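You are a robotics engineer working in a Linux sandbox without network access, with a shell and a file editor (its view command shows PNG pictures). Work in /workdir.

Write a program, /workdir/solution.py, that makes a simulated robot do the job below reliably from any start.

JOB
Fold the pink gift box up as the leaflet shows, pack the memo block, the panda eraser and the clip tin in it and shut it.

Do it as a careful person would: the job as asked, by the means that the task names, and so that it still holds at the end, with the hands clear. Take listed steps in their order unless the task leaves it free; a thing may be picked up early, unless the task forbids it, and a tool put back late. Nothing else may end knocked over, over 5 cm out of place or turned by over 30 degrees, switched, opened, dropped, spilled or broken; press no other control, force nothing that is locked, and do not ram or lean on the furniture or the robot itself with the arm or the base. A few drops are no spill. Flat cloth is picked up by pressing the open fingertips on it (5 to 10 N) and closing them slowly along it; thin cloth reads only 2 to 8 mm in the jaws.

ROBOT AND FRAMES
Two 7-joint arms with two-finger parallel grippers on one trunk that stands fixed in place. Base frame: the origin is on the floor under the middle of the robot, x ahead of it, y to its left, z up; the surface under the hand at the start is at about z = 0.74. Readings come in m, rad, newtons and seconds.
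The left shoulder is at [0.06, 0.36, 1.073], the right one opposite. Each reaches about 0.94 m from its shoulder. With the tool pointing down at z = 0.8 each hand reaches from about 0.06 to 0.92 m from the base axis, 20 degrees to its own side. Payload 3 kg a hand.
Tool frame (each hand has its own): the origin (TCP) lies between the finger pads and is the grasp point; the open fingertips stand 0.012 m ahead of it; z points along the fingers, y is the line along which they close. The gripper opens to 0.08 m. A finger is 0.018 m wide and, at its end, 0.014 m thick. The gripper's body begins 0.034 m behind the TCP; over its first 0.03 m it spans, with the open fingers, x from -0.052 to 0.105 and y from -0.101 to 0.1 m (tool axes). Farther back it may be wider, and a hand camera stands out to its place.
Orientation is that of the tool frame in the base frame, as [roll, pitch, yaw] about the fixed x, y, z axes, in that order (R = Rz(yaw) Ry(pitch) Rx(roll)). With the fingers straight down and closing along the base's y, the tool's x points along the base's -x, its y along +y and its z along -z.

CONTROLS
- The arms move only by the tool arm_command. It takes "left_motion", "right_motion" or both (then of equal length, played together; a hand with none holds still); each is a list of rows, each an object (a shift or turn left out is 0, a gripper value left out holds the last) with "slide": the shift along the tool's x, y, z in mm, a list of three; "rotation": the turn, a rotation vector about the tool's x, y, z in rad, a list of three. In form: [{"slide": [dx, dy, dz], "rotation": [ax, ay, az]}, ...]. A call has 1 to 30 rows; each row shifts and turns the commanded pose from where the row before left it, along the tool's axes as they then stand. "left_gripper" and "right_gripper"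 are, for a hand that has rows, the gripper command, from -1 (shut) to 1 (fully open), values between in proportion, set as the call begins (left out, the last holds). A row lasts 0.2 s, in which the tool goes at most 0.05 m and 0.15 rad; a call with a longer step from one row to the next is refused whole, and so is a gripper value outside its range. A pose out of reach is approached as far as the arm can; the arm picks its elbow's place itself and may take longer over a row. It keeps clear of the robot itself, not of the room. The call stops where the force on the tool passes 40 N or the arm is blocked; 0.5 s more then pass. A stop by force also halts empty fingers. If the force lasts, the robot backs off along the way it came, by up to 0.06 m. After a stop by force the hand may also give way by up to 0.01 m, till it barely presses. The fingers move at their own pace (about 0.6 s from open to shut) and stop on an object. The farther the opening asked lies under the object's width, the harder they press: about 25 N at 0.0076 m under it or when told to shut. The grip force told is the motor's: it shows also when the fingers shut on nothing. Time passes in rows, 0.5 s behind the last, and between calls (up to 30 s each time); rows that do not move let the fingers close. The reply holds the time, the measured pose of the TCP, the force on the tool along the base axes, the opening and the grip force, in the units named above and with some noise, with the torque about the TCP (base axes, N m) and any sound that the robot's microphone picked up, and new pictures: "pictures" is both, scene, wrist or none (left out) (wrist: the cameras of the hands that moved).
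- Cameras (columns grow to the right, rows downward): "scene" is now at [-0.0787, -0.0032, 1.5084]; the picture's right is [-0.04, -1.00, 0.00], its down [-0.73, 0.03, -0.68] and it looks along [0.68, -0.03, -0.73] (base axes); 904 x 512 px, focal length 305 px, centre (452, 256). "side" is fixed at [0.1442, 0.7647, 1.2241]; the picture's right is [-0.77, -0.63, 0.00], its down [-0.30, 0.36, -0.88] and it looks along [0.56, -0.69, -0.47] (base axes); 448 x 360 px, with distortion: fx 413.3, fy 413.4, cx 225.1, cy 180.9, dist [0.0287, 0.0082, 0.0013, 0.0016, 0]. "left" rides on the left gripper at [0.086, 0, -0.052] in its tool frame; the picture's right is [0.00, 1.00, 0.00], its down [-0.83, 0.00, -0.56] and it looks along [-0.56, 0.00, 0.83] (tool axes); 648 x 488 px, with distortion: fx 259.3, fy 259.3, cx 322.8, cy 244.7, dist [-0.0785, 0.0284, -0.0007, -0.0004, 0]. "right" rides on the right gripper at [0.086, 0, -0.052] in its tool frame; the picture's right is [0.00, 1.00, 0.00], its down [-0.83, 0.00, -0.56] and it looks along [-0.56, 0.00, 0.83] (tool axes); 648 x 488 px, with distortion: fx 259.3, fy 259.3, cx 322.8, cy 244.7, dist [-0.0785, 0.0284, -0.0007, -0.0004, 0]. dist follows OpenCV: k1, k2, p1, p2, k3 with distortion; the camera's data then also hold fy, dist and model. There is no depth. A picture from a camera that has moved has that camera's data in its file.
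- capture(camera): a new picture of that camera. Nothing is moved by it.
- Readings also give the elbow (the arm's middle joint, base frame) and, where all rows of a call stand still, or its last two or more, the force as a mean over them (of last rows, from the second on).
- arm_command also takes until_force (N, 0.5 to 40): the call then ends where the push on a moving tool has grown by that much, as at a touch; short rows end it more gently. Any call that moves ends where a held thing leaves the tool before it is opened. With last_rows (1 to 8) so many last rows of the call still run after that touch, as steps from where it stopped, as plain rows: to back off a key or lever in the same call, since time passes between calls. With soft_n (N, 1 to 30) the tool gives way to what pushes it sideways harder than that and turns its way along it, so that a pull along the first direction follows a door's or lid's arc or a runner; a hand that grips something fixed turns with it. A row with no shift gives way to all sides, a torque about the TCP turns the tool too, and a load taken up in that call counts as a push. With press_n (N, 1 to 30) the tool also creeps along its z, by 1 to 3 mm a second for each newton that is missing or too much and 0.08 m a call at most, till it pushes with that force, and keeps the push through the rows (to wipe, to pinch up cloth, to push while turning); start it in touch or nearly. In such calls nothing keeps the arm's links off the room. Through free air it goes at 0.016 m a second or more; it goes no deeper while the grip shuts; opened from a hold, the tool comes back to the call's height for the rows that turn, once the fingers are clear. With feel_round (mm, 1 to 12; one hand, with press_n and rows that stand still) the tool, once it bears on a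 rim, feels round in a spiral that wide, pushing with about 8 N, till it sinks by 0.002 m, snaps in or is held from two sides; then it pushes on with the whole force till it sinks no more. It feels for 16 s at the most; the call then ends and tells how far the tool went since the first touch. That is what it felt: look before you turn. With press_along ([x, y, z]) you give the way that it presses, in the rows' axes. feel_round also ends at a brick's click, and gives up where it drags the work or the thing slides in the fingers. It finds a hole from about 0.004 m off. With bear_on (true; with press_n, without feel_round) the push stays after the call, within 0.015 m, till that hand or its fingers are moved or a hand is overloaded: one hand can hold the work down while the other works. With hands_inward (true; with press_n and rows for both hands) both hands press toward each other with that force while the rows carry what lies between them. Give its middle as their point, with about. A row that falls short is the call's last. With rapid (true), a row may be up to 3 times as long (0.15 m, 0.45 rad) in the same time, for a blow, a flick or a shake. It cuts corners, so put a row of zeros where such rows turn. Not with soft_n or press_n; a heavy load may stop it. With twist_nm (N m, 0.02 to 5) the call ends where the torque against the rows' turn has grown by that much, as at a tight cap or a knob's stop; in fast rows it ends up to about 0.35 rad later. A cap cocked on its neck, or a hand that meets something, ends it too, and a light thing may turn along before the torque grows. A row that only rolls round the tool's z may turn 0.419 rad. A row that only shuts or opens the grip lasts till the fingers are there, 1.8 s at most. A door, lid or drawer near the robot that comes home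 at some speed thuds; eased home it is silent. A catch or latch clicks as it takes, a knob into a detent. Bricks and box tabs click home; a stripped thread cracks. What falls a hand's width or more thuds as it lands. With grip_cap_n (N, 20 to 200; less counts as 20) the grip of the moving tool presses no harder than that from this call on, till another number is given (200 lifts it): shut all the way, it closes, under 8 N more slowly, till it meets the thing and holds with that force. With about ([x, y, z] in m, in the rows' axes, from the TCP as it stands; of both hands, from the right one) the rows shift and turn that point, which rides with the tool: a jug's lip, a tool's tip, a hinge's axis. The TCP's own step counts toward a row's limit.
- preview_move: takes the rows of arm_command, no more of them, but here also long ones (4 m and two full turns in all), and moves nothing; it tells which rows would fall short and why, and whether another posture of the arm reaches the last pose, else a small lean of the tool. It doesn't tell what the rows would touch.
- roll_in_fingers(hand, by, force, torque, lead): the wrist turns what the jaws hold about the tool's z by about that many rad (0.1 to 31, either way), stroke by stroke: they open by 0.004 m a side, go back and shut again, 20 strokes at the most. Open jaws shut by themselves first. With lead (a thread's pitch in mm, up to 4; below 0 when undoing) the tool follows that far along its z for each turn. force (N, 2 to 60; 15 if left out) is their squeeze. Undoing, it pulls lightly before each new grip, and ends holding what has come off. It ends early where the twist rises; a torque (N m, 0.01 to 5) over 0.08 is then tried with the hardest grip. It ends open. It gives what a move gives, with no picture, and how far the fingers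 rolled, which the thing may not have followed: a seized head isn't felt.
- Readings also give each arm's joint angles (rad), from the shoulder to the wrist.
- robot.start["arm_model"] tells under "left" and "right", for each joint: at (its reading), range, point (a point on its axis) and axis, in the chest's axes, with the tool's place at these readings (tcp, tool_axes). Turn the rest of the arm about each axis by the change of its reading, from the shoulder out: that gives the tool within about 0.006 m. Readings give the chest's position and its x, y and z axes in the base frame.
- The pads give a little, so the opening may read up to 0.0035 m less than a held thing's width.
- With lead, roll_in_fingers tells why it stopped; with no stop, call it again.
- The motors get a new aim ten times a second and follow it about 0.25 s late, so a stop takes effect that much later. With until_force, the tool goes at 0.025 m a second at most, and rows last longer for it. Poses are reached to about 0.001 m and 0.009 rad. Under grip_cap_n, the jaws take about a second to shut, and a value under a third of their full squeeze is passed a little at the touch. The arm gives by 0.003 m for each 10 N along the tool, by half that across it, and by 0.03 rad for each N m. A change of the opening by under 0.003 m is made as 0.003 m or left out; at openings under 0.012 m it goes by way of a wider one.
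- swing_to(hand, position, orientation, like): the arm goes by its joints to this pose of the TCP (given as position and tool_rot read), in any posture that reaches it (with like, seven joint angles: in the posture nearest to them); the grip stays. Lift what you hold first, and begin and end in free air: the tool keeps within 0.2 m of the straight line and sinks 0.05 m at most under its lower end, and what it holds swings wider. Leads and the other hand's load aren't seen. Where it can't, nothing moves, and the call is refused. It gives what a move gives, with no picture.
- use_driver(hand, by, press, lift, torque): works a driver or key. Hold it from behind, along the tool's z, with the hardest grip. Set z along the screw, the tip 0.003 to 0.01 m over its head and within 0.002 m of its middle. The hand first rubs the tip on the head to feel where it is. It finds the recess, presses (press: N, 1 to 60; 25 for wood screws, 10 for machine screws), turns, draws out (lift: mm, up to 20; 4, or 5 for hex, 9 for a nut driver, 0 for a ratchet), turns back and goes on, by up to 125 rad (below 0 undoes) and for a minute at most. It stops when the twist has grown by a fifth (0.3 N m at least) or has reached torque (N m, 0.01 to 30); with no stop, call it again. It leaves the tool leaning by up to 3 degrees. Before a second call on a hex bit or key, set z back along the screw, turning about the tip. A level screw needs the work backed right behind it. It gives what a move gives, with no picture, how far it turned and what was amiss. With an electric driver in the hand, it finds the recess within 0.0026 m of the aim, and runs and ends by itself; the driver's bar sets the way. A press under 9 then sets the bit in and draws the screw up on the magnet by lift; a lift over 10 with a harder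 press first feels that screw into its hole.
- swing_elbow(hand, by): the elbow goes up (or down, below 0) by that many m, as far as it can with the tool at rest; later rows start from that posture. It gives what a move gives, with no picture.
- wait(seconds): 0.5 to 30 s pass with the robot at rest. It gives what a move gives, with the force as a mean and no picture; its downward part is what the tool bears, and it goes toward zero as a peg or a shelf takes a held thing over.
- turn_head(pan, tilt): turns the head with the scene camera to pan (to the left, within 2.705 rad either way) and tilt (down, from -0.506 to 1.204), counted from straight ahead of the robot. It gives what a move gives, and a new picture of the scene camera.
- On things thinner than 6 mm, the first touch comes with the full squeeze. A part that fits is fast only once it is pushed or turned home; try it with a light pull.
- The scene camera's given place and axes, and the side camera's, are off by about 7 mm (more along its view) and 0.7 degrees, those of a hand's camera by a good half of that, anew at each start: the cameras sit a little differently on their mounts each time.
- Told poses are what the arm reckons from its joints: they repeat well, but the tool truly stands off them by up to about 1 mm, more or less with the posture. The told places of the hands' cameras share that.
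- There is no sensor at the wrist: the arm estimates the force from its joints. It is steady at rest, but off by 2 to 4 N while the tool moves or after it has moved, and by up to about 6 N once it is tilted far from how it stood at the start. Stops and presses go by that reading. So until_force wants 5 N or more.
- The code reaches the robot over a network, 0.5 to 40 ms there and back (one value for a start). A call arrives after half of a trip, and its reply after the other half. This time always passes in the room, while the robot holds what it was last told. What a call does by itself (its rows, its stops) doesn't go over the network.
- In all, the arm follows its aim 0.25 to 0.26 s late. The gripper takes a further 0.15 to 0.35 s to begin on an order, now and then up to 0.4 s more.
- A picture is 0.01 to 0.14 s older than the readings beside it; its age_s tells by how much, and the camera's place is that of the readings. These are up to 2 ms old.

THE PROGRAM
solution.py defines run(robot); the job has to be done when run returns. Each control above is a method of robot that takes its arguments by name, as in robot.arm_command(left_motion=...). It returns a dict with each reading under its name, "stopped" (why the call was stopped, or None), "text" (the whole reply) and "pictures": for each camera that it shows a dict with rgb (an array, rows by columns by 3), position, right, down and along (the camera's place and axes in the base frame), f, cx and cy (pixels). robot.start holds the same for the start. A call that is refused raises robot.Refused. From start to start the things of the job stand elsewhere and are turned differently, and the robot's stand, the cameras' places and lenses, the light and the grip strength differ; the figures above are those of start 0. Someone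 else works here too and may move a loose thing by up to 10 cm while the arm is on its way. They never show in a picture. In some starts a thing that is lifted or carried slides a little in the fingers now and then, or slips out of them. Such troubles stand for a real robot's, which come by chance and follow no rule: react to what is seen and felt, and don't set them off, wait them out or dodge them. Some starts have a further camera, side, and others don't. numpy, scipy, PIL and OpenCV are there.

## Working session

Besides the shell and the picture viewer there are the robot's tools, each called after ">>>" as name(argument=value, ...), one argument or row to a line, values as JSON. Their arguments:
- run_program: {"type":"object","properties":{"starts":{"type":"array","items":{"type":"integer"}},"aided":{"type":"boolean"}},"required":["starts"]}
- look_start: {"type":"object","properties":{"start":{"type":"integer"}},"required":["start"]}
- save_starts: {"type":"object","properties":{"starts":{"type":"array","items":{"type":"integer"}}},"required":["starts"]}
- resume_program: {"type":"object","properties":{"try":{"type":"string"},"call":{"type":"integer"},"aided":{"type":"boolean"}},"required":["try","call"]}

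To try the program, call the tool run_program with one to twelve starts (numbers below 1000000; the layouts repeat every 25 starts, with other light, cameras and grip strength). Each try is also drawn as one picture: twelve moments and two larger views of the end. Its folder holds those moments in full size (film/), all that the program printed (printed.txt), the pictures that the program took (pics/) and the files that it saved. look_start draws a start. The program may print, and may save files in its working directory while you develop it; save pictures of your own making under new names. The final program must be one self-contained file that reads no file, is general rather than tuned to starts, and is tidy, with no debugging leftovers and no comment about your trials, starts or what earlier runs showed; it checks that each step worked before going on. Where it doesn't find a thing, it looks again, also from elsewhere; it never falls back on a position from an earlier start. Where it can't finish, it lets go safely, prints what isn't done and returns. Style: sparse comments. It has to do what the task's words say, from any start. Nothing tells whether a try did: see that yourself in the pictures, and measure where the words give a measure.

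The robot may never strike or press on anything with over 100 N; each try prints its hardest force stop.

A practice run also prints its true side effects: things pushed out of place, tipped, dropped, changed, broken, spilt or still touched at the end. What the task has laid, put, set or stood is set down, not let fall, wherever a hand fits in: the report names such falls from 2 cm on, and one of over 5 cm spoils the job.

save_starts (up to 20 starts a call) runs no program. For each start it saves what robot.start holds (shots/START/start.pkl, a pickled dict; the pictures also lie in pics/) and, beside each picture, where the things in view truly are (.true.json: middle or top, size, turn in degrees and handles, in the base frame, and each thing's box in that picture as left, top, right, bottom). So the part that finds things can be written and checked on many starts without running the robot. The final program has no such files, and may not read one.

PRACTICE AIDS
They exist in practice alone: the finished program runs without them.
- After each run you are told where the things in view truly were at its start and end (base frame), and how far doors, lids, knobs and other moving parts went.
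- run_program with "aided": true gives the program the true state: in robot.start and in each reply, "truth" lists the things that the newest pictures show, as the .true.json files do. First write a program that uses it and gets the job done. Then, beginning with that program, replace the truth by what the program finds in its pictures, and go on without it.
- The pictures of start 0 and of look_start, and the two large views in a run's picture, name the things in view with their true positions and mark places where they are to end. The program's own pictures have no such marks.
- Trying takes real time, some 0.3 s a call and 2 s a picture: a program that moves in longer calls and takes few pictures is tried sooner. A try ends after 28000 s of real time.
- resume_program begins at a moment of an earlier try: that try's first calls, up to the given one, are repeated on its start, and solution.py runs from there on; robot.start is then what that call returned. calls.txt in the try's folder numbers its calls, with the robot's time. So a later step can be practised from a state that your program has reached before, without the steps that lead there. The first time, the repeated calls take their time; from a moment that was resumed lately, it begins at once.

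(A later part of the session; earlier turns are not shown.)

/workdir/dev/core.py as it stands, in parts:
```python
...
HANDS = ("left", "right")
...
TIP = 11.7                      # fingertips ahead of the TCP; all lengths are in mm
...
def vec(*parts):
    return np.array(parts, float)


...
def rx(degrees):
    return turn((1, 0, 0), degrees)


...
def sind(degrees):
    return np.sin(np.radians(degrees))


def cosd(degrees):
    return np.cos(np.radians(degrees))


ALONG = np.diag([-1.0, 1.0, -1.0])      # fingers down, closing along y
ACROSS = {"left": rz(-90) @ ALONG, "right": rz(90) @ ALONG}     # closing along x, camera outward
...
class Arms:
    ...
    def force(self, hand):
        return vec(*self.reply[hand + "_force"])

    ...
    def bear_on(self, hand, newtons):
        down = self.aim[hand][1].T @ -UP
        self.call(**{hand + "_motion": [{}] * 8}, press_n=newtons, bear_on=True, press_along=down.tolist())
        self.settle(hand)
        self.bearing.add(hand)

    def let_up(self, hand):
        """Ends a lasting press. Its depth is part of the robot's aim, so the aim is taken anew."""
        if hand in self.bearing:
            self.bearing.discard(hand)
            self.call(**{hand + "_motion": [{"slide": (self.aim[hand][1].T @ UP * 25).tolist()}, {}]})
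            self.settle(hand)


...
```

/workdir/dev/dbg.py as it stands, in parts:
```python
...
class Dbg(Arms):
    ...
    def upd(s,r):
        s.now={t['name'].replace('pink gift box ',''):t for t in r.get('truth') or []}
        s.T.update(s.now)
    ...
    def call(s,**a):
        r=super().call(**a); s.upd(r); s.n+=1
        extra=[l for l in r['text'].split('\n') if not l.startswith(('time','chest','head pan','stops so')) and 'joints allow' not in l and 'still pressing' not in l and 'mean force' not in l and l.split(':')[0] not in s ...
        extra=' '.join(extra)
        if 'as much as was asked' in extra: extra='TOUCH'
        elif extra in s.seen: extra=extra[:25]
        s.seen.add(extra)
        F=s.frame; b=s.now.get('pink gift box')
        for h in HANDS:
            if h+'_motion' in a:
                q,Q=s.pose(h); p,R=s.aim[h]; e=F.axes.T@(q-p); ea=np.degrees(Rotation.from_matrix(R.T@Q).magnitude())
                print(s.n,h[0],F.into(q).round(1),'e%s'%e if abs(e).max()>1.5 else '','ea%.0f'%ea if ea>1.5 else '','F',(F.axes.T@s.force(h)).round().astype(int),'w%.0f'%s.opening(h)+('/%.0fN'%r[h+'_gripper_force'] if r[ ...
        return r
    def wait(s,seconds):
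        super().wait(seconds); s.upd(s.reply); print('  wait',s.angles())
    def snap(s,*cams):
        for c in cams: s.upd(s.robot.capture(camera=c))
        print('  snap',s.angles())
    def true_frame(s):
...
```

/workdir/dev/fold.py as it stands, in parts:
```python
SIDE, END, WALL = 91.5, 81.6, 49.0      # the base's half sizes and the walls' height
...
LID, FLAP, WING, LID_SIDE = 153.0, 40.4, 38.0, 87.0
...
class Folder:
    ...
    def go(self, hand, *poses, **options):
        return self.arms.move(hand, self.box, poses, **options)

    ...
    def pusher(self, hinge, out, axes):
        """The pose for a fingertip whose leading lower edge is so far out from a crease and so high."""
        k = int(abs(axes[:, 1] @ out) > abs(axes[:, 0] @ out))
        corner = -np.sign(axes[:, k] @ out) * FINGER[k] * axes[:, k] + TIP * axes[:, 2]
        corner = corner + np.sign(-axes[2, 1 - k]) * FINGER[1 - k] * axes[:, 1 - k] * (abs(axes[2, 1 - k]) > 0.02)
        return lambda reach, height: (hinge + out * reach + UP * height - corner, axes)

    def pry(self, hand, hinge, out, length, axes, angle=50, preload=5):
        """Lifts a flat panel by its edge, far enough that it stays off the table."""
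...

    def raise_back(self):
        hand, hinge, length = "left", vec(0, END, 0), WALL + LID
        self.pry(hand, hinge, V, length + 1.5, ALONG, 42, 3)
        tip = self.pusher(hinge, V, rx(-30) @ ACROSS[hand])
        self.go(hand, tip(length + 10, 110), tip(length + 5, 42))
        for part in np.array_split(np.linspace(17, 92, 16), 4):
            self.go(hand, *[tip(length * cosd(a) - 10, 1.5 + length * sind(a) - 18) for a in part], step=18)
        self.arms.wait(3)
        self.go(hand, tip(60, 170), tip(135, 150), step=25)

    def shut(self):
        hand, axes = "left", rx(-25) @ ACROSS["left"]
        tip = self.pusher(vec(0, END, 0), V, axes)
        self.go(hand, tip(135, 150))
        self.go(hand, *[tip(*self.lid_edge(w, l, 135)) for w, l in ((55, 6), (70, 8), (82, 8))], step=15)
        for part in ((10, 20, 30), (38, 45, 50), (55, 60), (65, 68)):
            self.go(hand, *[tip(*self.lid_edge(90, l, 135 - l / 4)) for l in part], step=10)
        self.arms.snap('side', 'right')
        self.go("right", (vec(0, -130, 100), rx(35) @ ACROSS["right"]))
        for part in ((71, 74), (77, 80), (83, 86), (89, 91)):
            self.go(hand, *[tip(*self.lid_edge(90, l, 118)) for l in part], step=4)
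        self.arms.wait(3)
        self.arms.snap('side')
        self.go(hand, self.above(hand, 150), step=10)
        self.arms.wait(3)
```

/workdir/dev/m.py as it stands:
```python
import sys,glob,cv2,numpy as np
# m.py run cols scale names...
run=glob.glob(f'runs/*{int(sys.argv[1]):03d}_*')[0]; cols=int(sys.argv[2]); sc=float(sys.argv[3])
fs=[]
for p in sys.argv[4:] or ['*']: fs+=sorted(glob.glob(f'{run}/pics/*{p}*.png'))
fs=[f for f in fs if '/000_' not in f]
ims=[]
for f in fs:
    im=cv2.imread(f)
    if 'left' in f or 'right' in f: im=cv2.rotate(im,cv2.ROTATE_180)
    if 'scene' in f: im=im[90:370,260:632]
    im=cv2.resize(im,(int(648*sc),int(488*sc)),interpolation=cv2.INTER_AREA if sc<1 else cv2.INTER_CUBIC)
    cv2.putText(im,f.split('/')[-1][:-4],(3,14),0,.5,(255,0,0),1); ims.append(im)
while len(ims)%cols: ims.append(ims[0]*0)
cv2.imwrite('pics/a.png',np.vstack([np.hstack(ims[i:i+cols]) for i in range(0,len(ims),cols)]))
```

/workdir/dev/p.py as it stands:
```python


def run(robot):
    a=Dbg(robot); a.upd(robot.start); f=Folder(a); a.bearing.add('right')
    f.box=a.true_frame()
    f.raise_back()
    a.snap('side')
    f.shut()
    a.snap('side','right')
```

```bash
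cd /workdir && ls runs/031_start0 runs/031_start0/pics runs/031_start0/film; cat runs/031_start0/printed.txt | head -60; tail -45 runs/031_start0/calls.txt | cut -c1-150; ls pics; cat shots/0/pics/*scene*.true.json | head -120 | tr -d ' \n' | cut -c1-3000
```

```text
runs/031_start0:
calls.txt
film
film.png
pics
printed.txt
solution.py

runs/031_start0/film:
00_417s.png
01_417s.png
02_441s.png
03_441s.png
04_441s.png
05_441s.png
06_465s.png
07_465s.png
08_465s.png
09_465s.png
10_479s.png
11_479s.png

runs/031_start0/pics:
286_side.json
286_side.png
293_side.json
293_side.png
294_right.json
294_right.png
303_side.json
303_side.png
306_side.json
306_side.png
307_right.json
307_right.png
frame [545.3 114.1] 0.6 4 t=419
1 l [ -0.2 305.3  19. ]   F [1 1 0] w0/19N | [1 0 2] 0  wt=80 lf=100 fw=90 iw=99 llw=88 rlw=88 rs=89 ls=89 rbe=91 lbe=91 
2 l [ -0.2 305.5  12.4] e[-0.2 -0.1  6.7]  F [0 1 1] w0/20N | [1 1 2] 0   TOUCH
3 l [  0.2 305.5  12.3]   F [ 1  0 -1] w0/20N | [1 1 2] 0   
4 l [ -0.2 298.3  12.7] e[-0.2 11.7 -0.2]  F [ 2  2 -1] w0/20N | [1 1 2] 0  lf=109 TOUCH
edge at 203.2 low 0.7
5 l [  0.2 298.   12.2] e[0.2 2.7 0.8]  F [ 3  8 -1] w0/19N | [1 1 2] 0  lf=110 
6 l [  0.  290.9  61.5] e[ 0.   1.6 -0.1]  F [ 0  4 -1] w0/19N | [1 0 2] 0  lf=104 l=8 
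7 l [  0.  272.4 107.3]   F [0 5 0] w0/19N | [1 0 2] 0  lf=102 l=16 
8 l [  0.2 242.8 148.2]   F [ 2  5 -1] w0/20N | [1 0 2] 0  lf=101 l=19 
  wait 
9 l [  0.2 306.8 123.1]   F [1 0 0] w0/20N | [1 0 1] 0  l=3 
10 l [  0.3 301.8  47.3]   F [ 2  1 -2] w0/19N | [1 0 1] 0   
11 l [ -1.  256.1  95.5]   F [ 1  0 -1] w0/20N | [1 0 1] 0  l=5 bw=7 
12 l [ -1.  209.1 147.7]   F [ 1  1 -1] w0/20N | [1 0 1] 0   
13 l [ -0.9 146.9 180.8]   F [ 1  1 -1] w0/19N | [1 0 1] 0   
14 l [ -0.8  77.6 190.4]   F [ 2  1 -1] w0/20N | [1 0 1] 0   
  wait 
15 l [ -1.1 230.1 155. ]   F [ 1  0 -1] w0/20N | [1 1 1] 0   
  snap 
16 l [ -1.  228.8 156.4]   F [-1  0 -2] w0/19N | [2 1 1] 0   
17 l [ -1.1 102.5 191.4]   F [ 1  1 -1] w0/19N | [2 1 1] 0   
18 l [ -1.2  31.6 167.8]   F [0 0 0] w0/20N | [2 1 1] 0   
19 l [ -1.6   1.6 136.6] e[-1.6  0.  -0.7]  F [ 2  1 -2] w0/20N | [2 1 1] 0   
20 l [ -1.8  -9.  117.5] e[-1.8 -0.3 -1.2]  F [1 0 0] w0/20N | [2 1 1] 0   
21 l [ -1.1 -14.4 102.3]   F [ 1  1 -2] w0/20N | [2 1 1] 0   
  snap 
22 r [  1.1 -84.8  75.4] e[-0.  -0.4 12.2]  F [1 0 1] w60 | [2 1 1] 0  fw=90 
23 r [  -0.2 -130.2   99.9]   F [ 0  0 -2] w60 | [2 1 1] 0   
24 l [ -1.2 -18.7  90.4]   F [1 2 0] w0/20N | [2 1 1] 0   
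25 l [ -1.2 -22.1  78.3]   F [1 1 0] w0/20N | [2 1 1] 0   
26 l [ -1.  -23.2  66.7]   F [ 0  2 -1] w0/20N | [2 1 1] 0   
27 l [ -1.6 -23.7  55.7] e[-1.6 -0.2 -1.2]  F [1 1 0] w0/20N | [2 1 1] 0   
  wait 
  snap 
28 l [ -1.2 -23.7 148.7]   F [ 1  1 -2] w0/20N | [2 1 1] 0   
  wait 
  snap 
215 408.1 s wait
216 409.9 s arm_command
217 411.5 s arm_command
218 412.4 s arm_command
219 415.5 s arm_command
220 417.2 s arm_command
221 419.3 s arm_command
222 423.6 s arm_command
223 425.1 s arm_command
224 425.8 s arm_command
225 427.8 s arm_command
226 429.1 s arm_command
227 430.4 s arm_command
228 431.7 s arm_command
229 433.0 s arm_command
230 434.5 s wait
231 436.8 s arm_command
232 441.2 s arm_command
233 442.7 s arm_command
234 444.0 s arm_command
235 445.3 s arm_command
236 446.6 s arm_command
237 450.1 s wait
238 452.2 s arm_command
239 452.2 s capture
240 453.0 s arm_command
241 455.6 s arm_command
242 458.1 s arm_command
243 459.8 s arm_command
244 461.1 s arm_command
245 462.4 s arm_command
246 462.4 s capture
247 462.4 s capture
248 463.3 s arm_command
249 464.2 s arm_command
250 465.5 s arm_command
251 466.8 s arm_command
252 468.1 s arm_command
253 469.4 s arm_command
254 472.9 s wait
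255 472.9 s capture
256 475.4 s arm_command
257 478.9 s wait
258 478.9 s capture
259 478.9 s capture
a.png
all_left.png
all_scene.png
rect0.png
rect1.png
rect2.png
rect3.png
{"time_s":0.0,"things":[{"name":"pinkgiftbox","centre":[0.591,0.111,0.741],"size":[0.183,0.163,0.003],"yaw":-13.0,"tilt":0,"foot_top_z":[0.74,0.743],"box":[376,247,439,295]},{"name":"memoblock","centre":[0.663,-0.159,0.753],"size":[0.05,0.05,0.018],"yaw":112.0,"tilt":0,"foot_top_z":[0.744,0.762],"box":[478,240,498,257]},{"name":"pinkgiftboxinside","top":[0.591,0.113,0.743],"size":[0.156,0.126],"yaw":-13.0},{"name":"pandaeraser","centre":[0.587,-0.185,0.752],"size":[0.05,0.028,0.017],"yaw":103.0,"tilt":0,"foot_top_z":[0.744,0.761],"box":[490,259,507,270]},{"name":"cliptin","centre":[0.746,-0.131,0.753],"size":[0.049,0.049,0.018],"yaw":109.0,"tilt":0,"foot_top_z":[0.744,0.762],"box":[470,226,484,238]},{"name":"pinkgiftboxleftside","centre":[0.478,0.136,0.741],"moves":"turns","axis":[0.22,0.98,0.0],"pivot":[0.502,0.131,0.741],"now":0.0,"shut_open":[90.0,0.0],"box":[371,288,426,308]},{"name":"pinkgiftboxleftbackear","centre":[0.501,0.239,0.741],"handles":[[0.515,0.258,0.741]],"moves":"turns","axis":[0.98,-0.22,0.0],"pivot":[0.494,0.213,0.741],"now":0.0,"shut_open":[90.0,0.0],"box":[356,286,377,300]},{"name":"bluepresenttray","centre":[0.67,-0.157,0.746],"size":[0.27,0.12,0.012],"yaw":19.0,"tilt":0,"foot_top_z":[0.74,0.752],"box":[457,220,520,281]},{"name":"pinkgiftboxbackwall","centre":[0.614,0.215,0.741],"moves":"turns","axis":[0.98,-0.22,0.0],"pivot":[0.609,0.191,0.741],"now":-0.0,"shut_open":[90.0,0.0],"box":[361,245,393,288]},{"name":"pinkgiftboxleftfrontear","centre":[0.454,0.031,0.741],"handles":[[0.459,0.007,0.741]],"moves":"turns","axis":[-0.98,0.22,0.0],"pivot":[0.46,0.06,0.741],"now":-0.0,"shut_open":[90.0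,0.0],"box":[422,295,444,309]},{"name":"pinkgiftboxfrontwall","centre":[0.568,0.007,0.741],"moves":"turns","axis":[-0.98,0.22,0.0],"pivot":[0.573,0.031,0.741],"now":-0.0,"shut_open":[90.0,0.0],"box":[427,252,452,297]},{"name":"pinkgiftboxleftlidwing","centre":[0.533,0.339,0.741],"handles":[[0.522,0.353,0.741]],"moves":"turns","axis":[0.22,0.98,0.0],"pivot":[0.551,0.332,0.741],"now":0.0,"shut_open":[90.0,0.0],"box":[317,278,360,293]},{"name":"pinkgiftboxwalltop","centre":[0.562,-0.02,0.741],"moves":"turns","axis":[-0.98,0.22,0.0],"pivot":[0.563,-0.016,0.741],"now":-0.0,"shut_open":[90.0,0.0],"box":[443,254,454,297]},{"name":"pinkgiftboxinnerwall","centre":[0.556,-0.047,0.741],"handles":[[0.552,-0.062,0.741]],"moves":"turns","axis":[-0.98,0.22,0.0],"pivot":[0.561,-0.023,0.741],"now":0.0,"shut_open":[90.0,0.0],"box":[445,255,468,298]},{"name":"pinkgiftboxlid","centre":[0.636,0.313,0.741],"moves":"turns","axis":[0.98,-0.22,0.0],"pivot":[0.619,0.238,0.741],"now":0.0,"shut_open":[90.0,0.0],"box":[317,241,380,285]},{"name":"pinkgiftboxrightside","centre":[0.704,0.086,0.741],"moves":"turns","axis":[-0.22,-0.98,0.0],"pivot":[0.68,0.091,0.741],"now":0.0,"shut_open":[90.0,0.0],"box":[394,237,441,252]}]}
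```

View /workdir/runs/031_start0/film.png

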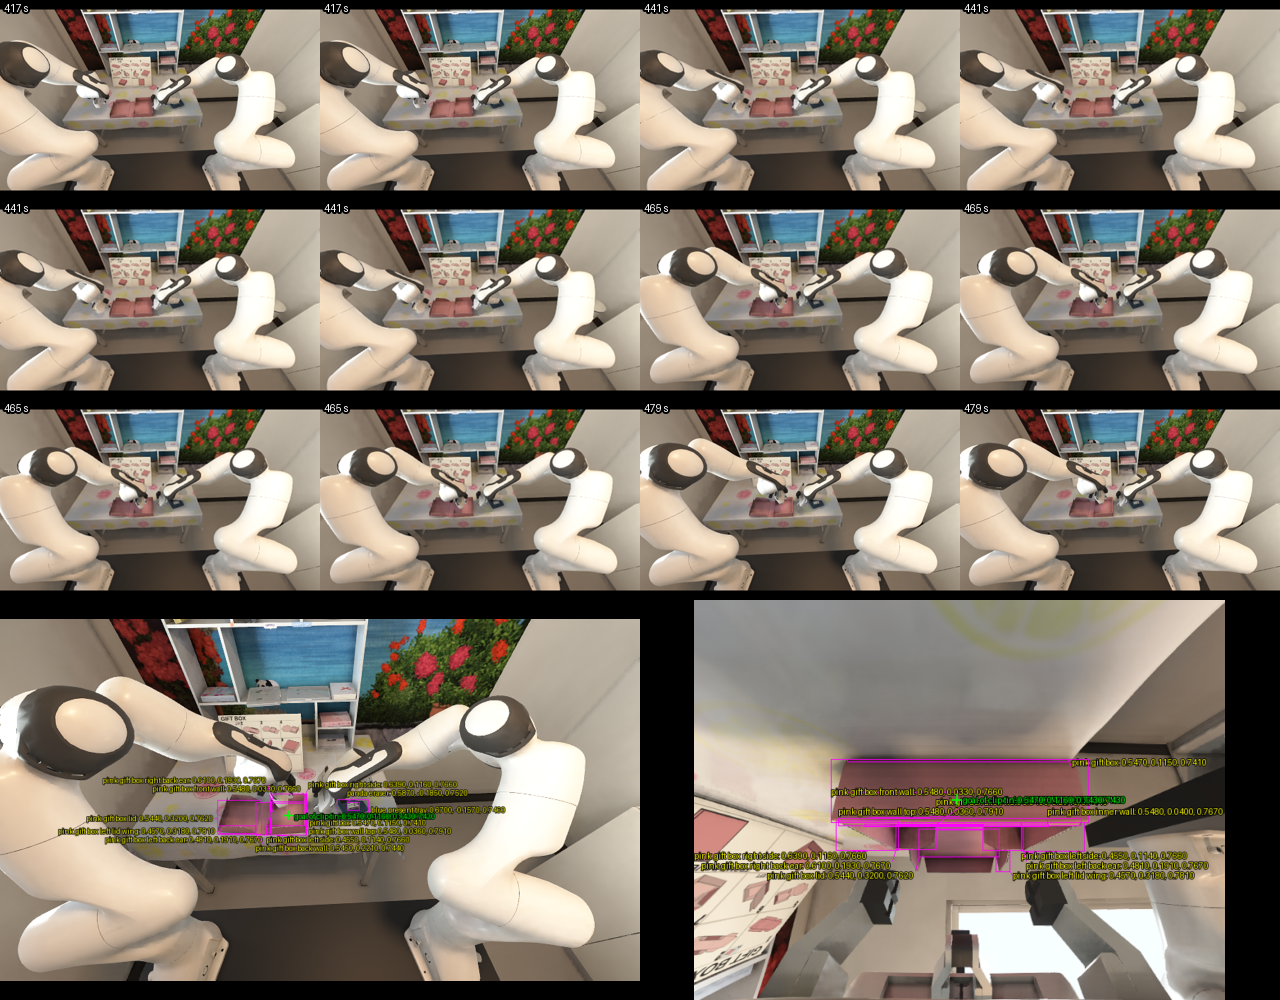

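```bash
cd /workdir && python - <<'E'
s=open('dev/fold.py').read()
old=s[s.index('    def raise_back'):s.index('    def shut')]
new='''    def raise_back(self):
        hand, hinge, length = "left", vec(0, END, 0), WALL + LID
        self.pry(hand, hinge, V, length + 1.5, ALONG, 64, 3)
        self.arms.snap('side')
        tip = self.pusher(hinge, V, rx(-30) @ ACROSS[hand])
        self.go(hand, tip(length + 15, 110), tip(length + 10, 45))
        for part in np.array_split(np.linspace(17, 92, 16), 4):
            self.go(hand, *[tip(length * cosd(a) - 14 - 6 * sind(a), 1.5 + length * sind(a) - 14 - 12 * sind(a)) for a in part], step=18)
        self.arms.wait(3)
        self.arms.snap('side')
        self.go(hand, tip(60, 170), tip(135, 150), step=25)

'''
s=s.replace(old,new)
open('dev/fold.py','w').write(s)
E
cat dev/core.py dev/dbg.py dev/fold.py dev/p.py > solution.py
```

```text
(no output)
```

>>> resume_program(
  try="029_start0",
  call=221,
  aided=true,
)

```text
start 0: the program ran to its end; ended at 481 s after 40 calls; force stops 1, the hardest at 40 N; side effects: none; picture: runs/032_start0/film.png
truly, at the start (base frame, m): pink gift box middle [0.591, 0.111, 0.741], turned -13.0 degrees; memo block middle [0.663, -0.159, 0.753], turned 112.0 degrees; pink gift box inside top [0.591, 0.113, 0.743], turned -13.0 degrees; panda eraser middle [0.587, -0.185, 0.752], turned 103.0 degrees; clip tin middle [0.746, -0.131, 0.753], turned 109.0 degrees; pink gift box left side middle [0.478, 0.136, 0.741], turned to 0.0 degrees (shut 90.0, open 0.0); pink gift box left back ear middle [0.501, 0.239, 0.741], turned to 0.0 degrees (shut 90.0, open 0.0); blue present tray middle [0.67, -0.157, 0.746], turned 19.0 degrees; pink gift box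 back wall middle [0.614, 0.215, 0.741], turned to -0.0 degrees (shut 90.0, open 0.0); pink gift box left front ear middle [0.454, 0.031, 0.741], turned to -0.0 degrees (shut 90.0, open 0.0); pink gift box front wall middle [0.568, 0.007, 0.741], turned to -0.0 degrees (shut 90.0, open 0.0); pink gift box left lid wing middle [0.533, 0.339, 0.741], turned to 0.0 degrees (shut 90.0, open 0.0); pink gift box wall top middle [0.562, -0.02, 0.741], turned to -0.0 degrees (shut 90.0, open 0.0); pink gift box inner wall middle [0.556, -0.047, 0.741], turned to 0.0 degrees (shut 90.0, open 0.0); pink gift box lid middle [0.636, 0.313, 0.741], turned to 0.0 degrees (shut 90.0, open 0.0); pink gift box right side middle [0.704, 0.086, 0.741], turned to 0.0 degrees (shut 90.0, open 0.0)
truly, at the end (base frame, m): pink gift box middle [0.546, 0.116, 0.741], turned 1.0 degrees; memo block middle [0.663, -0.159, 0.753], turned 112.0 degrees; pink gift box inside top [0.546, 0.117, 0.743], turned 1.0 degrees; panda eraser middle [0.587, -0.185, 0.752], turned 103.0 degrees; clip tin middle [0.746, -0.131, 0.753], turned 109.0 degrees; pink gift box wall top middle [0.547, 0.037, 0.791], turned to 81.0 degrees (shut 90.0, open 0.0); pink gift box front wall middle [0.547, 0.034, 0.766], turned to 89.5 degrees (shut 90.0, open 0.0); pink gift box inner wall middle [0.547, 0.041, 0.767], turned to 98.1 degrees (shut 90.0, open 0.0); pink gift box left side middle [0.454, 0.115, 0.766], turned to 88.8 degrees (shut 90.0, open 0.0); pink gift box right side middle [0.638, 0.117, 0.766], turned to 88.8 degrees (shut 90.0, open 0.0); pink gift box left back ear middle [0.48, 0.193, 0.767], turned to 91.3 degrees (shut 90.0, open 0.0); pink gift box right back ear middle [0.609, 0.194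, 0.767], turned to 90.9 degrees (shut 90.0, open 0.0); pink gift box back wall middle [0.544, 0.222, 0.744], turned to 5.0 degrees (shut 90.0, open 0.0); blue present tray middle [0.67, -0.157, 0.746], turned 19.0 degrees; pink gift box lid middle [0.543, 0.322, 0.759], turned to 5.3 degrees (shut 90.0, open 0.0); pink gift box left lid wing middle [0.456, 0.32, 0.779], turned to 88.3 degrees (shut 90.0, open 0.0)
truly, parts that move: pink gift box left side turns from 90 (shut) to 0 (open) degrees: 0 at the start, 0 to 88.8 on the way, 88.8 at the end; pink gift box left back ear turns from 90 (shut) to 0 (open) degrees: 0 at the start, 0 to 91.4 on the way, 91.3 at the end; pink gift box back wall turns from 90 (shut) to 0 (open) degrees: -0 at the start, -0 to 5 on the way, 5 at the end; pink gift box left front ear turns from 90 (shut) to 0 (open) degrees: -0 at the start, -0 to -0 on the way, -0 at the end; pink gift box front wall turns from 90 (shut) to 0 (open) degrees: -0 at the start, -0 to 90.5 on the way, 89.5 at the end; pink gift box left lid wing turns from 90 (shut) to 0 (open) degrees: 0 at the start, 0 to 88.4 on the way, 88.3 at the end; pink gift box wall top turns from 90 (shut) to 0 (open) degrees: -0 at the start, -0 to 81 on the way, 81 at the end; pink gift box inner wall turns from 90 (shut) to 0 (open) degrees: 0 at the start, 0 to 98.6 on the way, 98.1 at the end
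frame [545.3 114.1] 0.6 4 t=419
1 l [ -0.2 305.3  19. ]   F [1 1 0] w0/19N | [1 0 2] 0  wt=80 lf=100 fw=90 iw=99 llw=88 rlw=88 rs=89 ls=89 rbe=91 lbe=91 
2 l [ -0.2 305.5  12.4] e[-0.2 -0.1  6.7]  F [0 1 1] w0/20N | [1 1 2] 0   TOUCH
3 l [  0.2 305.5  12.3]   F [ 1  0 -1] w0/20N | [1 1 2] 0   
4 l [ -0.2 298.3  12.7] e[-0.2 11.7 -0.2]  F [ 2  2 -1] w0/20N | [1 1 2] 0  lf=109 TOUCH
edge at 203.2 low 0.7
5 l [  0.2 298.   12.2] e[0.2 2.7 0.8]  F [ 3  8 -1] w0/19N | [1 1 2] 0  lf=110 
6 l [  0.1 282.4  86.6]   F [0 6 0] w0/19N | [1 0 2] 0  lf=103 l=12 
7 l [ -0.1 241.  151.2]   F [2 4 0] w0/20N | [1 0 2] 0  lf=101 l=21 
8 l [  0.1 228.6 162.3] e[  0.1  47.6 -33. ]  F [0 0 0] w0/20N | [0 2 1] 0  fw=90 lf=100 l=4 stopped in row 4 (right hand): the force on the tool passed its limit at 40 N (the readings are from after the stop); the commanded pose is now the measured one
  wait 
9 l [ -0.8 306.5 123.1]   F [1 1 0] w0/19N | [0 2 1] 0   
  snap 
10 l [ -0.8 307.2  50.6]   F [3 1 0] w0/19N | [0 2 1] 0   
11 l [ -1.2 248.7  93.4]   F [ 0  1 -2] w0/20N | [1 0 1] 0  lf=102 l=6 bw=5 
12 l [ -0.4 200.5 142.5]   F [-1  1 -1] w0/20N | [1 0 1] 0  lf=101 
13 l [ -1.  137.4 173.9]   F [ 2  3 -1] w0/19N | [1 0 1] 0   
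14 l [ -0.6  67.9 182.7]   F [1 2 0] w0/19N | [1 1 1] 0   
  wait 
  snap 
15 l [ -0.6 229.7 155.4]   F [ 0  0 -1] w0/20N | [1 1 1] 0   
  snap 
16 l [ -0.8 229.6 157. ]   F [ 2  1 -1] w0/20N | [1 2 1] 0   
17 l [ -0.9 102.5 191.6]   F [ 1  1 -1] w0/20N | [1 2 1] 0   
18 l [ -0.3  32.1 168.4]   F [ 2  1 -1] w0/19N | [1 2 1] 0   
19 l [ -0.8   1.9 136.8]   F [ 1  1 -1] w0/19N | [1 2 1] 0   
20 l [ -1.1  -8.4 118.1]   F [0 2 0] w0/20N | [1 2 1] 0   
21 l [ -0.5 -14.6 102.9]   F [ 1 -1  1] w0/20N | [1 2 1] 0   
  snap 
22 r [  1.9 -84.5  87.2] e[ 0.8 -0.1 24. ]  F [ 1 -1  0] w60 | [1 2 1] 0   
23 r [   0.1 -129.8  100.5]   F [ 0 -1 -1] w60 | [1 2 1] 0   
24 l [ -0.7 -18.8  91.1]   F [ 1  2 -1] w0/20N | [1 2 1] 0   
25 l [ -0.6 -21.2  78.8]   F [ 1  1 -1] w0/20N | [1 2 1] 0   
26 l [ -1.  -23.3  67.2]   F [0 1 0] w0/20N | [1 2 1] 0   
27 l [ -1.  -24.   56.2]   F [ 0  2 -1] w0/20N | [1 2 1] 0   
  wait 
  snap 
28 l [ -0.7 -23.3 148.9]   F [1 0 0] w0/20N | [1 2 1] 0   
  wait 
  snap
```

```bash
cd /workdir && python - <<'E'
s=open('dev/dbg.py').read()
s=s.replace("""'|',b and""","""'|o%.0f'%np.linalg.norm(s.force(HANDS[h=='left'])),b and""")
open('dev/dbg.py','w').write(s)
E
ls runs/032_start0/film; cat dev/kin.py | head -60; cat runs/029_start0/printed.txt | tail -42 | cut -c1-200
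```

```text
00_417s.png
01_417s.png
02_439s.png
03_439s.png
04_439s.png
05_439s.png
06_463s.png
07_463s.png
08_463s.png
09_463s.png
10_481s.png
11_481s.png
import numpy as np,pickle
from scipy.spatial.transform import Rotation as Rot
from scipy.optimize import least_squares
st=pickle.load(open('/workdir/shots/0/start.pkl','rb')); M=st['arm_model']; CH=np.array(st['chest position'])
DOWN=np.array([[-1.,0,0],[0,1,0],[0,0,-1]])
def rz(a): return Rot.from_rotvec([0,0,np.radians(a)]).as_matrix()
def ry(a): return Rot.from_rotvec([0,np.radians(a),0]).as_matrix()
def rx(a): return Rot.from_rotvec([np.radians(a),0,0]).as_matrix()
def fk(h,q):
    m=M[h]; R=np.eye(3); t=np.zeros(3); pts=[]; ax=[]
    for i in range(7):
        p=np.array(m['point'][i]); a=np.array(m['axis'][i]); a=a/np.linalg.norm(a)
        pts.append(R@p+t+CH); ax.append(R@a)
        Ri=Rot.from_rotvec(a*(q[i]-m['at'][i])).as_matrix()
        t=t+R@(p-Ri@p); R=R@Ri
    return R@np.array(m['tcp'])+t+CH, R@np.array(m['tool_axes']).T, np.array(pts), np.array(ax)
def ik(h,p,R,q0=None,w=0.02):
    m=M[h]; q=np.array(m['at'] if q0 is None else q0); lo,hi=np.array(m['range']).T; lo=lo.copy(); lo[3]=0.47
    ref=np.array([0,0,0,2,0,1,-0.8]); W=np.array([.3,.3,1,.1,.5,.1,.1])
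    p0,R0,_,_=fk(h,q); rv=Rot.from_matrix(R@R0.T).as_rotvec()
    for s in list(np.linspace(0.1,1,10))+[1]*25:
        pt=p0+(p-p0)*s; Rt=Rot.from_rotvec(rv*s).as_matrix()@R0
        for k in range(2):
            x,Q,P,A=fk(h,q); J=np.vstack([np.cross(A,x-P).T,A.T*.3]); e=np.r_[pt-x,Rot.from_matrix(Rt@Q.T).as_rotvec()*.3]
            free=np.ones(7)
            for it in range(2):
                Jf=J*free; Ji=Jf.T@np.linalg.inv(Jf@Jf.T+1e-4*np.eye(6))
                dq=Ji@e+(np.diag(free)-Ji@Jf)@(W*(ref-q))*.3
                free=free*((q+dq>lo)&(q+dq<hi))
            q=np.clip(q+np.clip(dq,-.3,.3),lo,hi)
    x,Q,P,A=fk(h,q)
    return q,np.linalg.norm(x-p)*1000,np.degrees(Rot.from_matrix(R@Q.T).magnitude()),P
if __name__=='__main__':
  np.set_printoptions(precision=2,suppress=True,linewidth=150)
  def t(name,h,p,R):
    for c in ((585,200),(555,240),(500,180)):
        q,e,a,P=ik(h,np.array([c[0]+p[0],c[1]+p[1],740+p[2]])/1000,R); print(name,c,q,'err %.0f %.1f'%(e,a),'slack %.0f'%(719-np.linalg.norm(P[4]-P[0])*1000))
  t('hold38','right',(20,-160,17),rx(38)@rz(-90)@DOWN)
  t('hold20','right',(20,-160,17),rx(20)@rz(-90)@DOWN)
  t('hold0','right',(20,-160,17),rz(90)@DOWN)
  t('ear25','right',(140,-120,40),rx(25)@rz(-90)@DOWN)
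  t('ear15o','right',(140,-120,40),rx(15)@rz(90)@DOWN)
  t('ear15o','right',(100,-120,40),rx(15)@rz(90)@DOWN)
  t('ear15o','right',(82,-40,40),rx(15)@rz(90)@DOWN)
  t('roll','right',(0,-70,30),DOWN)
  t('far','left',(158,0,12),ry(15)@rz(-90)@DOWN)
  t('near','left',(-158,0,12),ry(-15)@rz(-90)@DOWN)
  t('lhold','left',(20,200,15),rz(-90)@DOWN)
10 l [ 50.  345.2  33.9]   F [1 2 0] w0/19N | [0 0 2] -1  lf=25 
11 l [ -0.1 338.2  15.1]   F [ 0  0 -1] w0/19N | [0 0 2] -1   
12 l [ -0.2 291.3  45.4]   F [1 4 0] w0/20N | [0 0 2] -1  lf=95 
13 l [  0.3 258.6  21.5]   F [2 4 1] w0/19N | [0 0 2] -1  lf=170 
  wait 
14 l [  0.6 313.9  42.9]   F [0 2 0] w0/20N | [0 0 2] -1  lf=100 
15 l [  0.6 313.2 110.7]   F [ 1  1 -1] w0/20N | [0 0 2] -1   
16 r [ -4.4 160.5  20.5] e[-4.  -3.   4.3]  F [0 0 0] w30 | [-1 -1  2] 0   
17 r [  0.7 -86.2  77.4]   F [ 1  0 -1] w60 | [-1 -1  2] 0  fw=90 rfe=90 lfe=90 
18 r [  0.6 -85.6  63.4] e[0.6 0.4 6.7]  F [1 0 0] w60 | [-1 -1  2] 0   TOUCH
19 r [  0.9 -84.9  63.2]   F [-6 -3 29] w60 | [-1 -1  2] 0  fw=90 rfe=91 lfe=91 
frame [545.3 114.1] 0.6 4 t=419
20 l [  0.7 306.6  19.2]   F [1 0 0] w0/19N | [1 0 2] 0   
21 l [  0.7 307.4  13.9]   F [ 1  1 -1] w0/20N | [1 1 2] 0   
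22 l [  0.9 297.9  13.6] e[ 0.9 11.3  0.4]  F [2 3 0] w0/19N | [1 0 2] 0  lf=109 TOUCH
edge 202.7578274133667
23 l [  0.6 297.5  13.7] e[0.6 2.6 0.5]  F [ 1  8 -1] w0/19N | [1 0 2] 0   
24 l [  0.  280.8  89.7] e[0.  2.4 0.9]  F [2 8 0] w0/20N | [1 0 1] 0  lf=105 l=16 
25 l [ -0.1 230.1 151.1]   F [ 0  3 -2] w0/19N | [1 0 2] 0 1 lf=101 l=42 
26 l [  0.5 157.1 188.7]   F [ 0  0 -2] w0/20N | [1 0 2] 0  l=12 lf=100 
27 l [ -0.1  73.8 194.9]   F [ 2  0 -1] w0/20N | [1 0 2] 0  bw=-1 
  wait 
28 l [  0.  233.8 225.2]   F [ 0  0 -2] w0/19N | [1 0 2] 0   
  snap 
29 l [ -0.7 229.3 158.2]   F [1 1 0] w0/20N | [1 1 2] 0   
30 l [  0.3 103.  192.7]   F [ 1  1 -2] w0/20N | [1 1 2] 0   
31 l [  0.4  31.4 169.7]   F [ 1  2 -1] w0/21N | [1 1 2] 0   
32 l [ -0.4   1.3 137.8]   F [0 0 0] w0/20N | [1 1 2] 0   
33 l [  0.   -8.4 119.3]   F [-1  2  0] w0/20N | [1 1 2] 0   
34 l [ -0.  -14.3 104.2]   F [-1  1 -2] w0/20N | [1 1 2] 0   
  snap 
35 r [  1.3 -85.4  76.8] e[-0.  -1.  13.6]  F [1 0 0] w60 | [1 1 2] 0  fw=90 rfe=90 lfe=90 
36 r [  -0.6 -129.1   99.5]   F [ 1  0 -1] w60 | [1 1 2] 0   
37 l [ -0.6 -18.6  91.7]   F [-1  1 -1] w0/20N | [1 1 2] 0   
38 l [ -0.9 -21.6  79.3]   F [ 0  1 -1] w0/20N | [1 1 2] 0   
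39 l [  0.1 -22.9  67.7]   F [ 1  0 -2] w0/20N | [1 1 2] 0   
40 l [ -0.5 -23.8  57.2]   F [ 1  0 -1] w0/19N | [1 1 2] 0   
  wait 
  snap 
41 l [ -1.  -23.7 149.9]   F [ 1  2 -1] w0/20N | [1 1 2] 0   
  wait 
  snap 
```

```bash
cd /workdir && cat > dev/p.py <<'E'


def run(robot):
    a=Dbg(robot); a.upd(robot.start); f=Folder(a); a.bearing.add('right')
    f.box=a.true_frame(); print(a.force('right'))
    a.let_up('right')
    T=rx(35)@ACROSS['right']
    f.go('right',(vec(0,-86,TIP+60),T)); f.go('right',(vec(0,-86,TIP+45),T),step=4,until_force=6); a.bear_on('right',18)
    f.raise_back()
    a.snap('side')
    f.shut()
    a.snap('side','right')
E
cat dev/core.py dev/dbg.py dev/fold.py dev/p.py > solution.py
```

```text
(no output)
```

>>> resume_program(
  try="029_start0",
  call=221,
  aided=true,
)

```text
start 0: the program ran to its end; ended at 487 s after 44 calls; force stops 8, the hardest at 54 N; side effects: gift lid is still touched; picture: runs/033_start0/film.png
truly, at the start (base frame, m): pink gift box middle [0.591, 0.111, 0.741], turned -13.0 degrees; memo block middle [0.663, -0.159, 0.753], turned 112.0 degrees; pink gift box inside top [0.591, 0.113, 0.743], turned -13.0 degrees; panda eraser middle [0.587, -0.185, 0.752], turned 103.0 degrees; clip tin middle [0.746, -0.131, 0.753], turned 109.0 degrees; pink gift box left side middle [0.478, 0.136, 0.741], turned to 0.0 degrees (shut 90.0, open 0.0); pink gift box left back ear middle [0.501, 0.239, 0.741], turned to 0.0 degrees (shut 90.0, open 0.0); blue present tray middle [0.67, -0.157, 0.746], turned 19.0 degrees; pink gift box back wall middle [0.614, 0.215, 0.741], turned to -0.0 degrees (shut 90.0, open 0.0); pink gift box left front ear middle [0.454, 0.031, 0.741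], turned to -0.0 degrees (shut 90.0, open 0.0); pink gift box front wall middle [0.568, 0.007, 0.741], turned to -0.0 degrees (shut 90.0, open 0.0); pink gift box left lid wing middle [0.533, 0.339, 0.741], turned to 0.0 degrees (shut 90.0, open 0.0); pink gift box wall top middle [0.562, -0.02, 0.741], turned to -0.0 degrees (shut 90.0, open 0.0); pink gift box inner wall middle [0.556, -0.047, 0.741], turned to 0.0 degrees (shut 90.0, open 0.0); pink gift box lid middle [0.636, 0.313, 0.741], turned to 0.0 degrees (shut 90.0, open 0.0); pink gift box right side middle [0.704, 0.086, 0.741], turned to 0.0 degrees (shut 90.0, open 0.0)
truly, at the end (base frame, m): pink gift box middle [0.559, 0.1, 0.741], turned 0.0 degrees; pink gift box inside top [0.559, 0.102, 0.743], turned 0.0 degrees; panda eraser middle [0.587, -0.185, 0.752], turned 103.0 degrees; pink gift box lid flap middle [0.559, 0.109, 0.898], turned to 100.6 degrees (shut 90.0, open 0.0); pink gift box wall top middle [0.559, 0.022, 0.791], turned to 81.1 degrees (shut 90.0, open 0.0); pink gift box lid middle [0.559, 0.165, 0.848], turned to 63.2 degrees (shut 90.0, open 0.0); pink gift box front wall middle [0.559, 0.019, 0.766], turned to 89.5 degrees (shut 90.0, open 0.0); pink gift box inner wall middle [0.559, 0.026, 0.767], turned to 97.9 degrees (shut 90.0, open 0.0); pink gift box right lid wing middle [0.648, 0.148, 0.841], turned to 83.9 degrees (shut 90.0, open 0.0); pink gift box left lid wing middle [0.47, 0.148, 0.841], turned to 83.9 degrees (shut 90.0, open 0.0); pink gift box left side middle [0.466, 0.1, 0.766], turned to 88.6 degrees (shut 90.0, open 0.0); pink gift box back wall middle [0.559, 0.194, 0.763], turned to 59.7 degrees (shut 90.0, open 0.0); pink gift box right back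 ear middle [0.625, 0.168, 0.767], turned to 113.1 degrees (shut 90.0, open 0.0); pink gift box right side middle [0.651, 0.1, 0.766], turned to 88.6 degrees (shut 90.0, open 0.0); pink gift box left back ear middle [0.492, 0.168, 0.767], turned to 112.9 degrees (shut 90.0, open 0.0); blue present tray middle [0.67, -0.157, 0.746], turned 19.0 degrees
truly, parts that move: pink gift box left side turns from 90 (shut) to 0 (open) degrees: 0 at the start, 0 to 88.8 on the way, 88.6 at the end; pink gift box left back ear turns from 90 (shut) to 0 (open) degrees: 0 at the start, 0 to 112.9 on the way, 112.9 at the end; pink gift box back wall turns from 90 (shut) to 0 (open) degrees: -0 at the start, -0 to 71.8 on the way, 59.7 at the end; pink gift box left front ear turns from 90 (shut) to 0 (open) degrees: -0 at the start, -0 to -0 on the way, -0 at the end; pink gift box front wall turns from 90 (shut) to 0 (open) degrees: -0 at the start, -0 to 90.5 on the way, 89.5 at the end; pink gift box left lid wing turns from 90 (shut) to 0 (open) degrees: 0 at the start, 0 to 88.4 on the way, 83.9 at the end; pink gift box wall top turns from 90 (shut) to 0 (open) degrees: -0 at the start, -0 to 81.1 on the way, 81.1 at the end; pink gift box inner wall turns from 90 (shut) to 0 (open) degrees: 0 at the start, 0 to 98.6 on the way, 97.9 at the end
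.8] e[ 1.6 -0.7 -0.2]  F [-2  3  2] w0/20N |o19 [ 3 -2  1] -1  l=61 bw=40 
22 l [  7.1  46.8 184. ] e[ 7.1 14.8 15.4]  F [2 3 1] w10 |o4 [ 3 -4  2] 1  l=68 rbe=96 bw=50 stopped in row 10 (left hand): the force on the tool passed its limit at 50 N (the readings are from after the stop); the commanded pose is now the measured one
23 l [  9.5  40.6 184.5] e[ 9.5 39.  47.2]  F [2 1 4] w0 |o4 [ 5 -8  1] -1  l=67 bw=52 stopped in row 4 (left hand): the force on the tool passed its limit at 51 N (the readings are from after the stop); the commanded pose is now the measured one
24 l [ 11.1  36.4 184.7] e[11.1 45.2 66. ] ea2 F [-1  1  9] w0 |o4 [  6 -10   1] -1  fw=90 l=66 rlw=87 llw=88 bw=53 stopped in row 4 (left hand): the force on the tool passed its limit at 54 N (the readings are from after the stop); the commanded pose is now the measured one
25 l [ 12.6  33.2 184.1] e[12.6 47.6 81.1] ea2 F [0 3 7] w0 |o3 [  7 -10   1] -1  bw=54 rbe=100 stopped in row 3 (left hand): the force on the tool passed its limit at 51 N (the readings are from after the stop); the commanded pose is now the measured one
  snap lbe=100
26 r [  5.4 -94.7  88.7] e[ 5.2 -8.8 26.2]  F [ 2  0 -1] w60 |o7 [  7 -10   1] -1  rbe=101 lbe=101 
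27 r [   0.7 -128.9   99.9]   F [ 1  0 -1] w60 |o7 [  7 -10   1] -1  l=66 
28 l [ 13.8  29.5 184. ] e[13.8 48.1 92.6] ea3 F [0 2 5] w0 |o1 [  9 -11   1] -1  rlw=86 llw=86 bw=56 stopped in row 6 (left hand): the force on the tool passed its limit at 48 N (the readings are from after the stop); the commanded pose is now the measured one
29 l [ 15.   25.2 183.2] e[ 15.   46.7 103.8] ea3 F [0 2 7] w0 |o1 [ 10 -12   1] -1  l=64 bw=57 rbe=107 lbe=107 stopped in row 6 (left hand): the force on the tool passed its limit at 50 N (the readings are from after the stop); the commanded pose is now the measured one
30 l [ 16.4  22.2 182.9] e[ 16.   43.2 106.1] ea2 F [1 2 5] w0 |o1 [ 12 -13   1] -1  rlw=85 llw=85 bw=58 rbe=110 lbe=110 stopped in row 6 (left hand): the force on the tool passed its limit at 44 N (the readings are from after the stop); the commanded pose is now the measured one
31 l [ 18.3  19.5 182.4] e[ 16.8  38.8 110.3] ea3 F [1 1 7] w0 |o2 [ 14 -14   1] -1  l=64 bw=59 rbe=112 lbe=112 stopped in row 6 (left hand): the force on the tool passed its limit at 52 N (the readings are from after the stop); the commanded pose is now the measured one
  wait rbe=113 lbe=113
  snap 
32 l [ 18.   18.8 182.7]   F [ 2 -1  8] w0 |o2 [ 14 -14   1] -1   
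  wait 
  snap
```

```bash
cd /workdir && head -36 runs/033_start0/printed.txt | cut -c1-220; python dev/m.py 33 3 0.66 side
```

```text
frame [545.3 114.1] 0.6 4 t=419
[-5.7 -2.8 29.1]
1 r [  0.9 -84.9  76.1] e[-0.2 -0.5 12.9]  F [ 1 -1 -1] w60 |o2 [0 0 2] 0  wt=80 iw=98 fw=90 lf=100 rs=89 ls=89 rlw=88 llw=88 rbe=91 lbe=91 
2 r [ -0.1 -85.9  71.6]   F [2 0 0] w60 |o2 [0 0 2] 0   
3 r [ -0.1 -85.9  62.7] e[-0.1  0.1  6. ]  F [ 2  0 -1] w60 |o2 [1 1 2] 0   TOUCH
4 r [  0.2 -86.   62.5]   F [-2 -1 18] w61 |o2 [1 1 2] 0   
5 l [ -0.6 305.7  18.2]   F [ 0  0 -1] w0/20N |o18 [1 1 2] 0   
6 l [ -1.3 305.3  12.4] e[-1.3 -0.3  6.7]  F [0 1 0] w0/19N |o17 [1 1 2] 0   TOUCH
7 l [  0.7 306.5  12.6]   F [0 1 0] w0/19N |o18 [1 1 2] 0   
8 l [  0.4 298.5  12.7] e[ 0.4 11.9 -0.2]  F [ 0  2 -2] w0/20N |o18 [1 1 2] 0  lf=109 TOUCH
edge at 203.4 low 0.7
9 l [ -0.  298.4  12.5] e[-0.   2.9  1.1]  F [-2  7  1] w0/20N |o17 [1 1 2] 0  lf=110 
10 l [  0.2 282.2  86. ]   F [1 4 0] w0/20N |o17 [1 0 2] 0  lf=103 l=12 
11 l [  0.2 241.  150.9]   F [-1  4  1] w0/20N |o18 [1 0 2] 0  lf=101 l=18 
12 l [  0.9 180.7 194.6]   F [ 0  4 -1] w0/20N |o17 [2 0 2] 0   
  wait 
13 l [  0.9 306.1 123.4]   F [ 2  1 -1] w0/20N |o18 [2 0 1] 0  l=3 
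  snap 
14 l [  0.4 306.3  50.8]   F [0 0 1] w0/20N |o20 [2 0 1] 0   
15 l [  1.2 254.5  96.7] e[1.2 5.3 2.7]  F [-2 14  7] w0/19N |o18 [ 3 -3  1] 0  fw=90 l=20 bw=17 
16 l [  0.5 200.1 142.5]   F [ 0  2 -2] w0/20N |o18 [ 3 -3  1] 0  l=28 bw=32 
17 l [  1.8 137.1 173.6] e[ 1.8 -0.6 -0.4]  F [2 1 0] w0/20N |o19 [ 3 -3  1] 0  l=34 bw=50 
18 l [  1.4  67.6 181.8]   F [2 3 0] w0/20N |o19 [ 3 -2  1] 0  l=36 bw=72 
  wait 
  snap 
19 l [  0.6 229.9 155.2]   F [ 1  2 -1] w0/19N |o20 [ 3 -2  1] 0  l=16 bw=34 
  snap 
20 l [  0.9 229.2 157.1]   F [ 0  2 -1] w0/20N |o19 [ 3 -2  1] 0   
21 l [  1.6 102.  191.8] e[ 1.6 -0.7 -0.2]  F [-2  3  2] w0/20N |o19 [ 3 -2  1] -1  l=61 bw=40 
22 l [  7.1  46.8 184. ] e[ 7.1 14.8 15.4]  F [2 3 1] w10 |o4 [ 3 -4  2] 1  l=68 rbe=96 bw=50 stopped in row 10 (left hand): the force on the tool passed its limit at 50 N (the readings are from after the stop); the comm
23 l [  9.5  40.6 184.5] e[ 9.5 39.  47.2]  F [2 1 4] w0 |o4 [ 5 -8  1] -1  l=67 bw=52 stopped in row 4 (left hand): the force on the tool passed its limit at 51 N (the readings are from after the stop); the commanded po
24 l [ 11.1  36.4 184.7] e[11.1 45.2 66. ] ea2 F [-1  1  9] w0 |o4 [  6 -10   1] -1  fw=90 l=66 rlw=87 llw=88 bw=53 stopped in row 4 (left hand): the force on the tool passed its limit at 54 N (the readings are from afte
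25 l [ 12.6  33.2 184.1] e[12.6 47.6 81.1] ea2 F [0 3 7] w0 |o3 [  7 -10   1] -1  bw=54 rbe=100 stopped in row 3 (left hand): the force on the tool passed its limit at 51 N (the readings are from after the stop); the com
  snap lbe=100
26 r [  5.4 -94.7  88.7] e[ 5.2 -8.8 26.2]  F [ 2  0 -1] w60 |o7 [  7 -10   1] -1  rbe=101 lbe=101 
27 r [   0.7 -128.9   99.9]   F [ 1  0 -1] w60 |o7 [  7 -10   1] -1  l=66 
```

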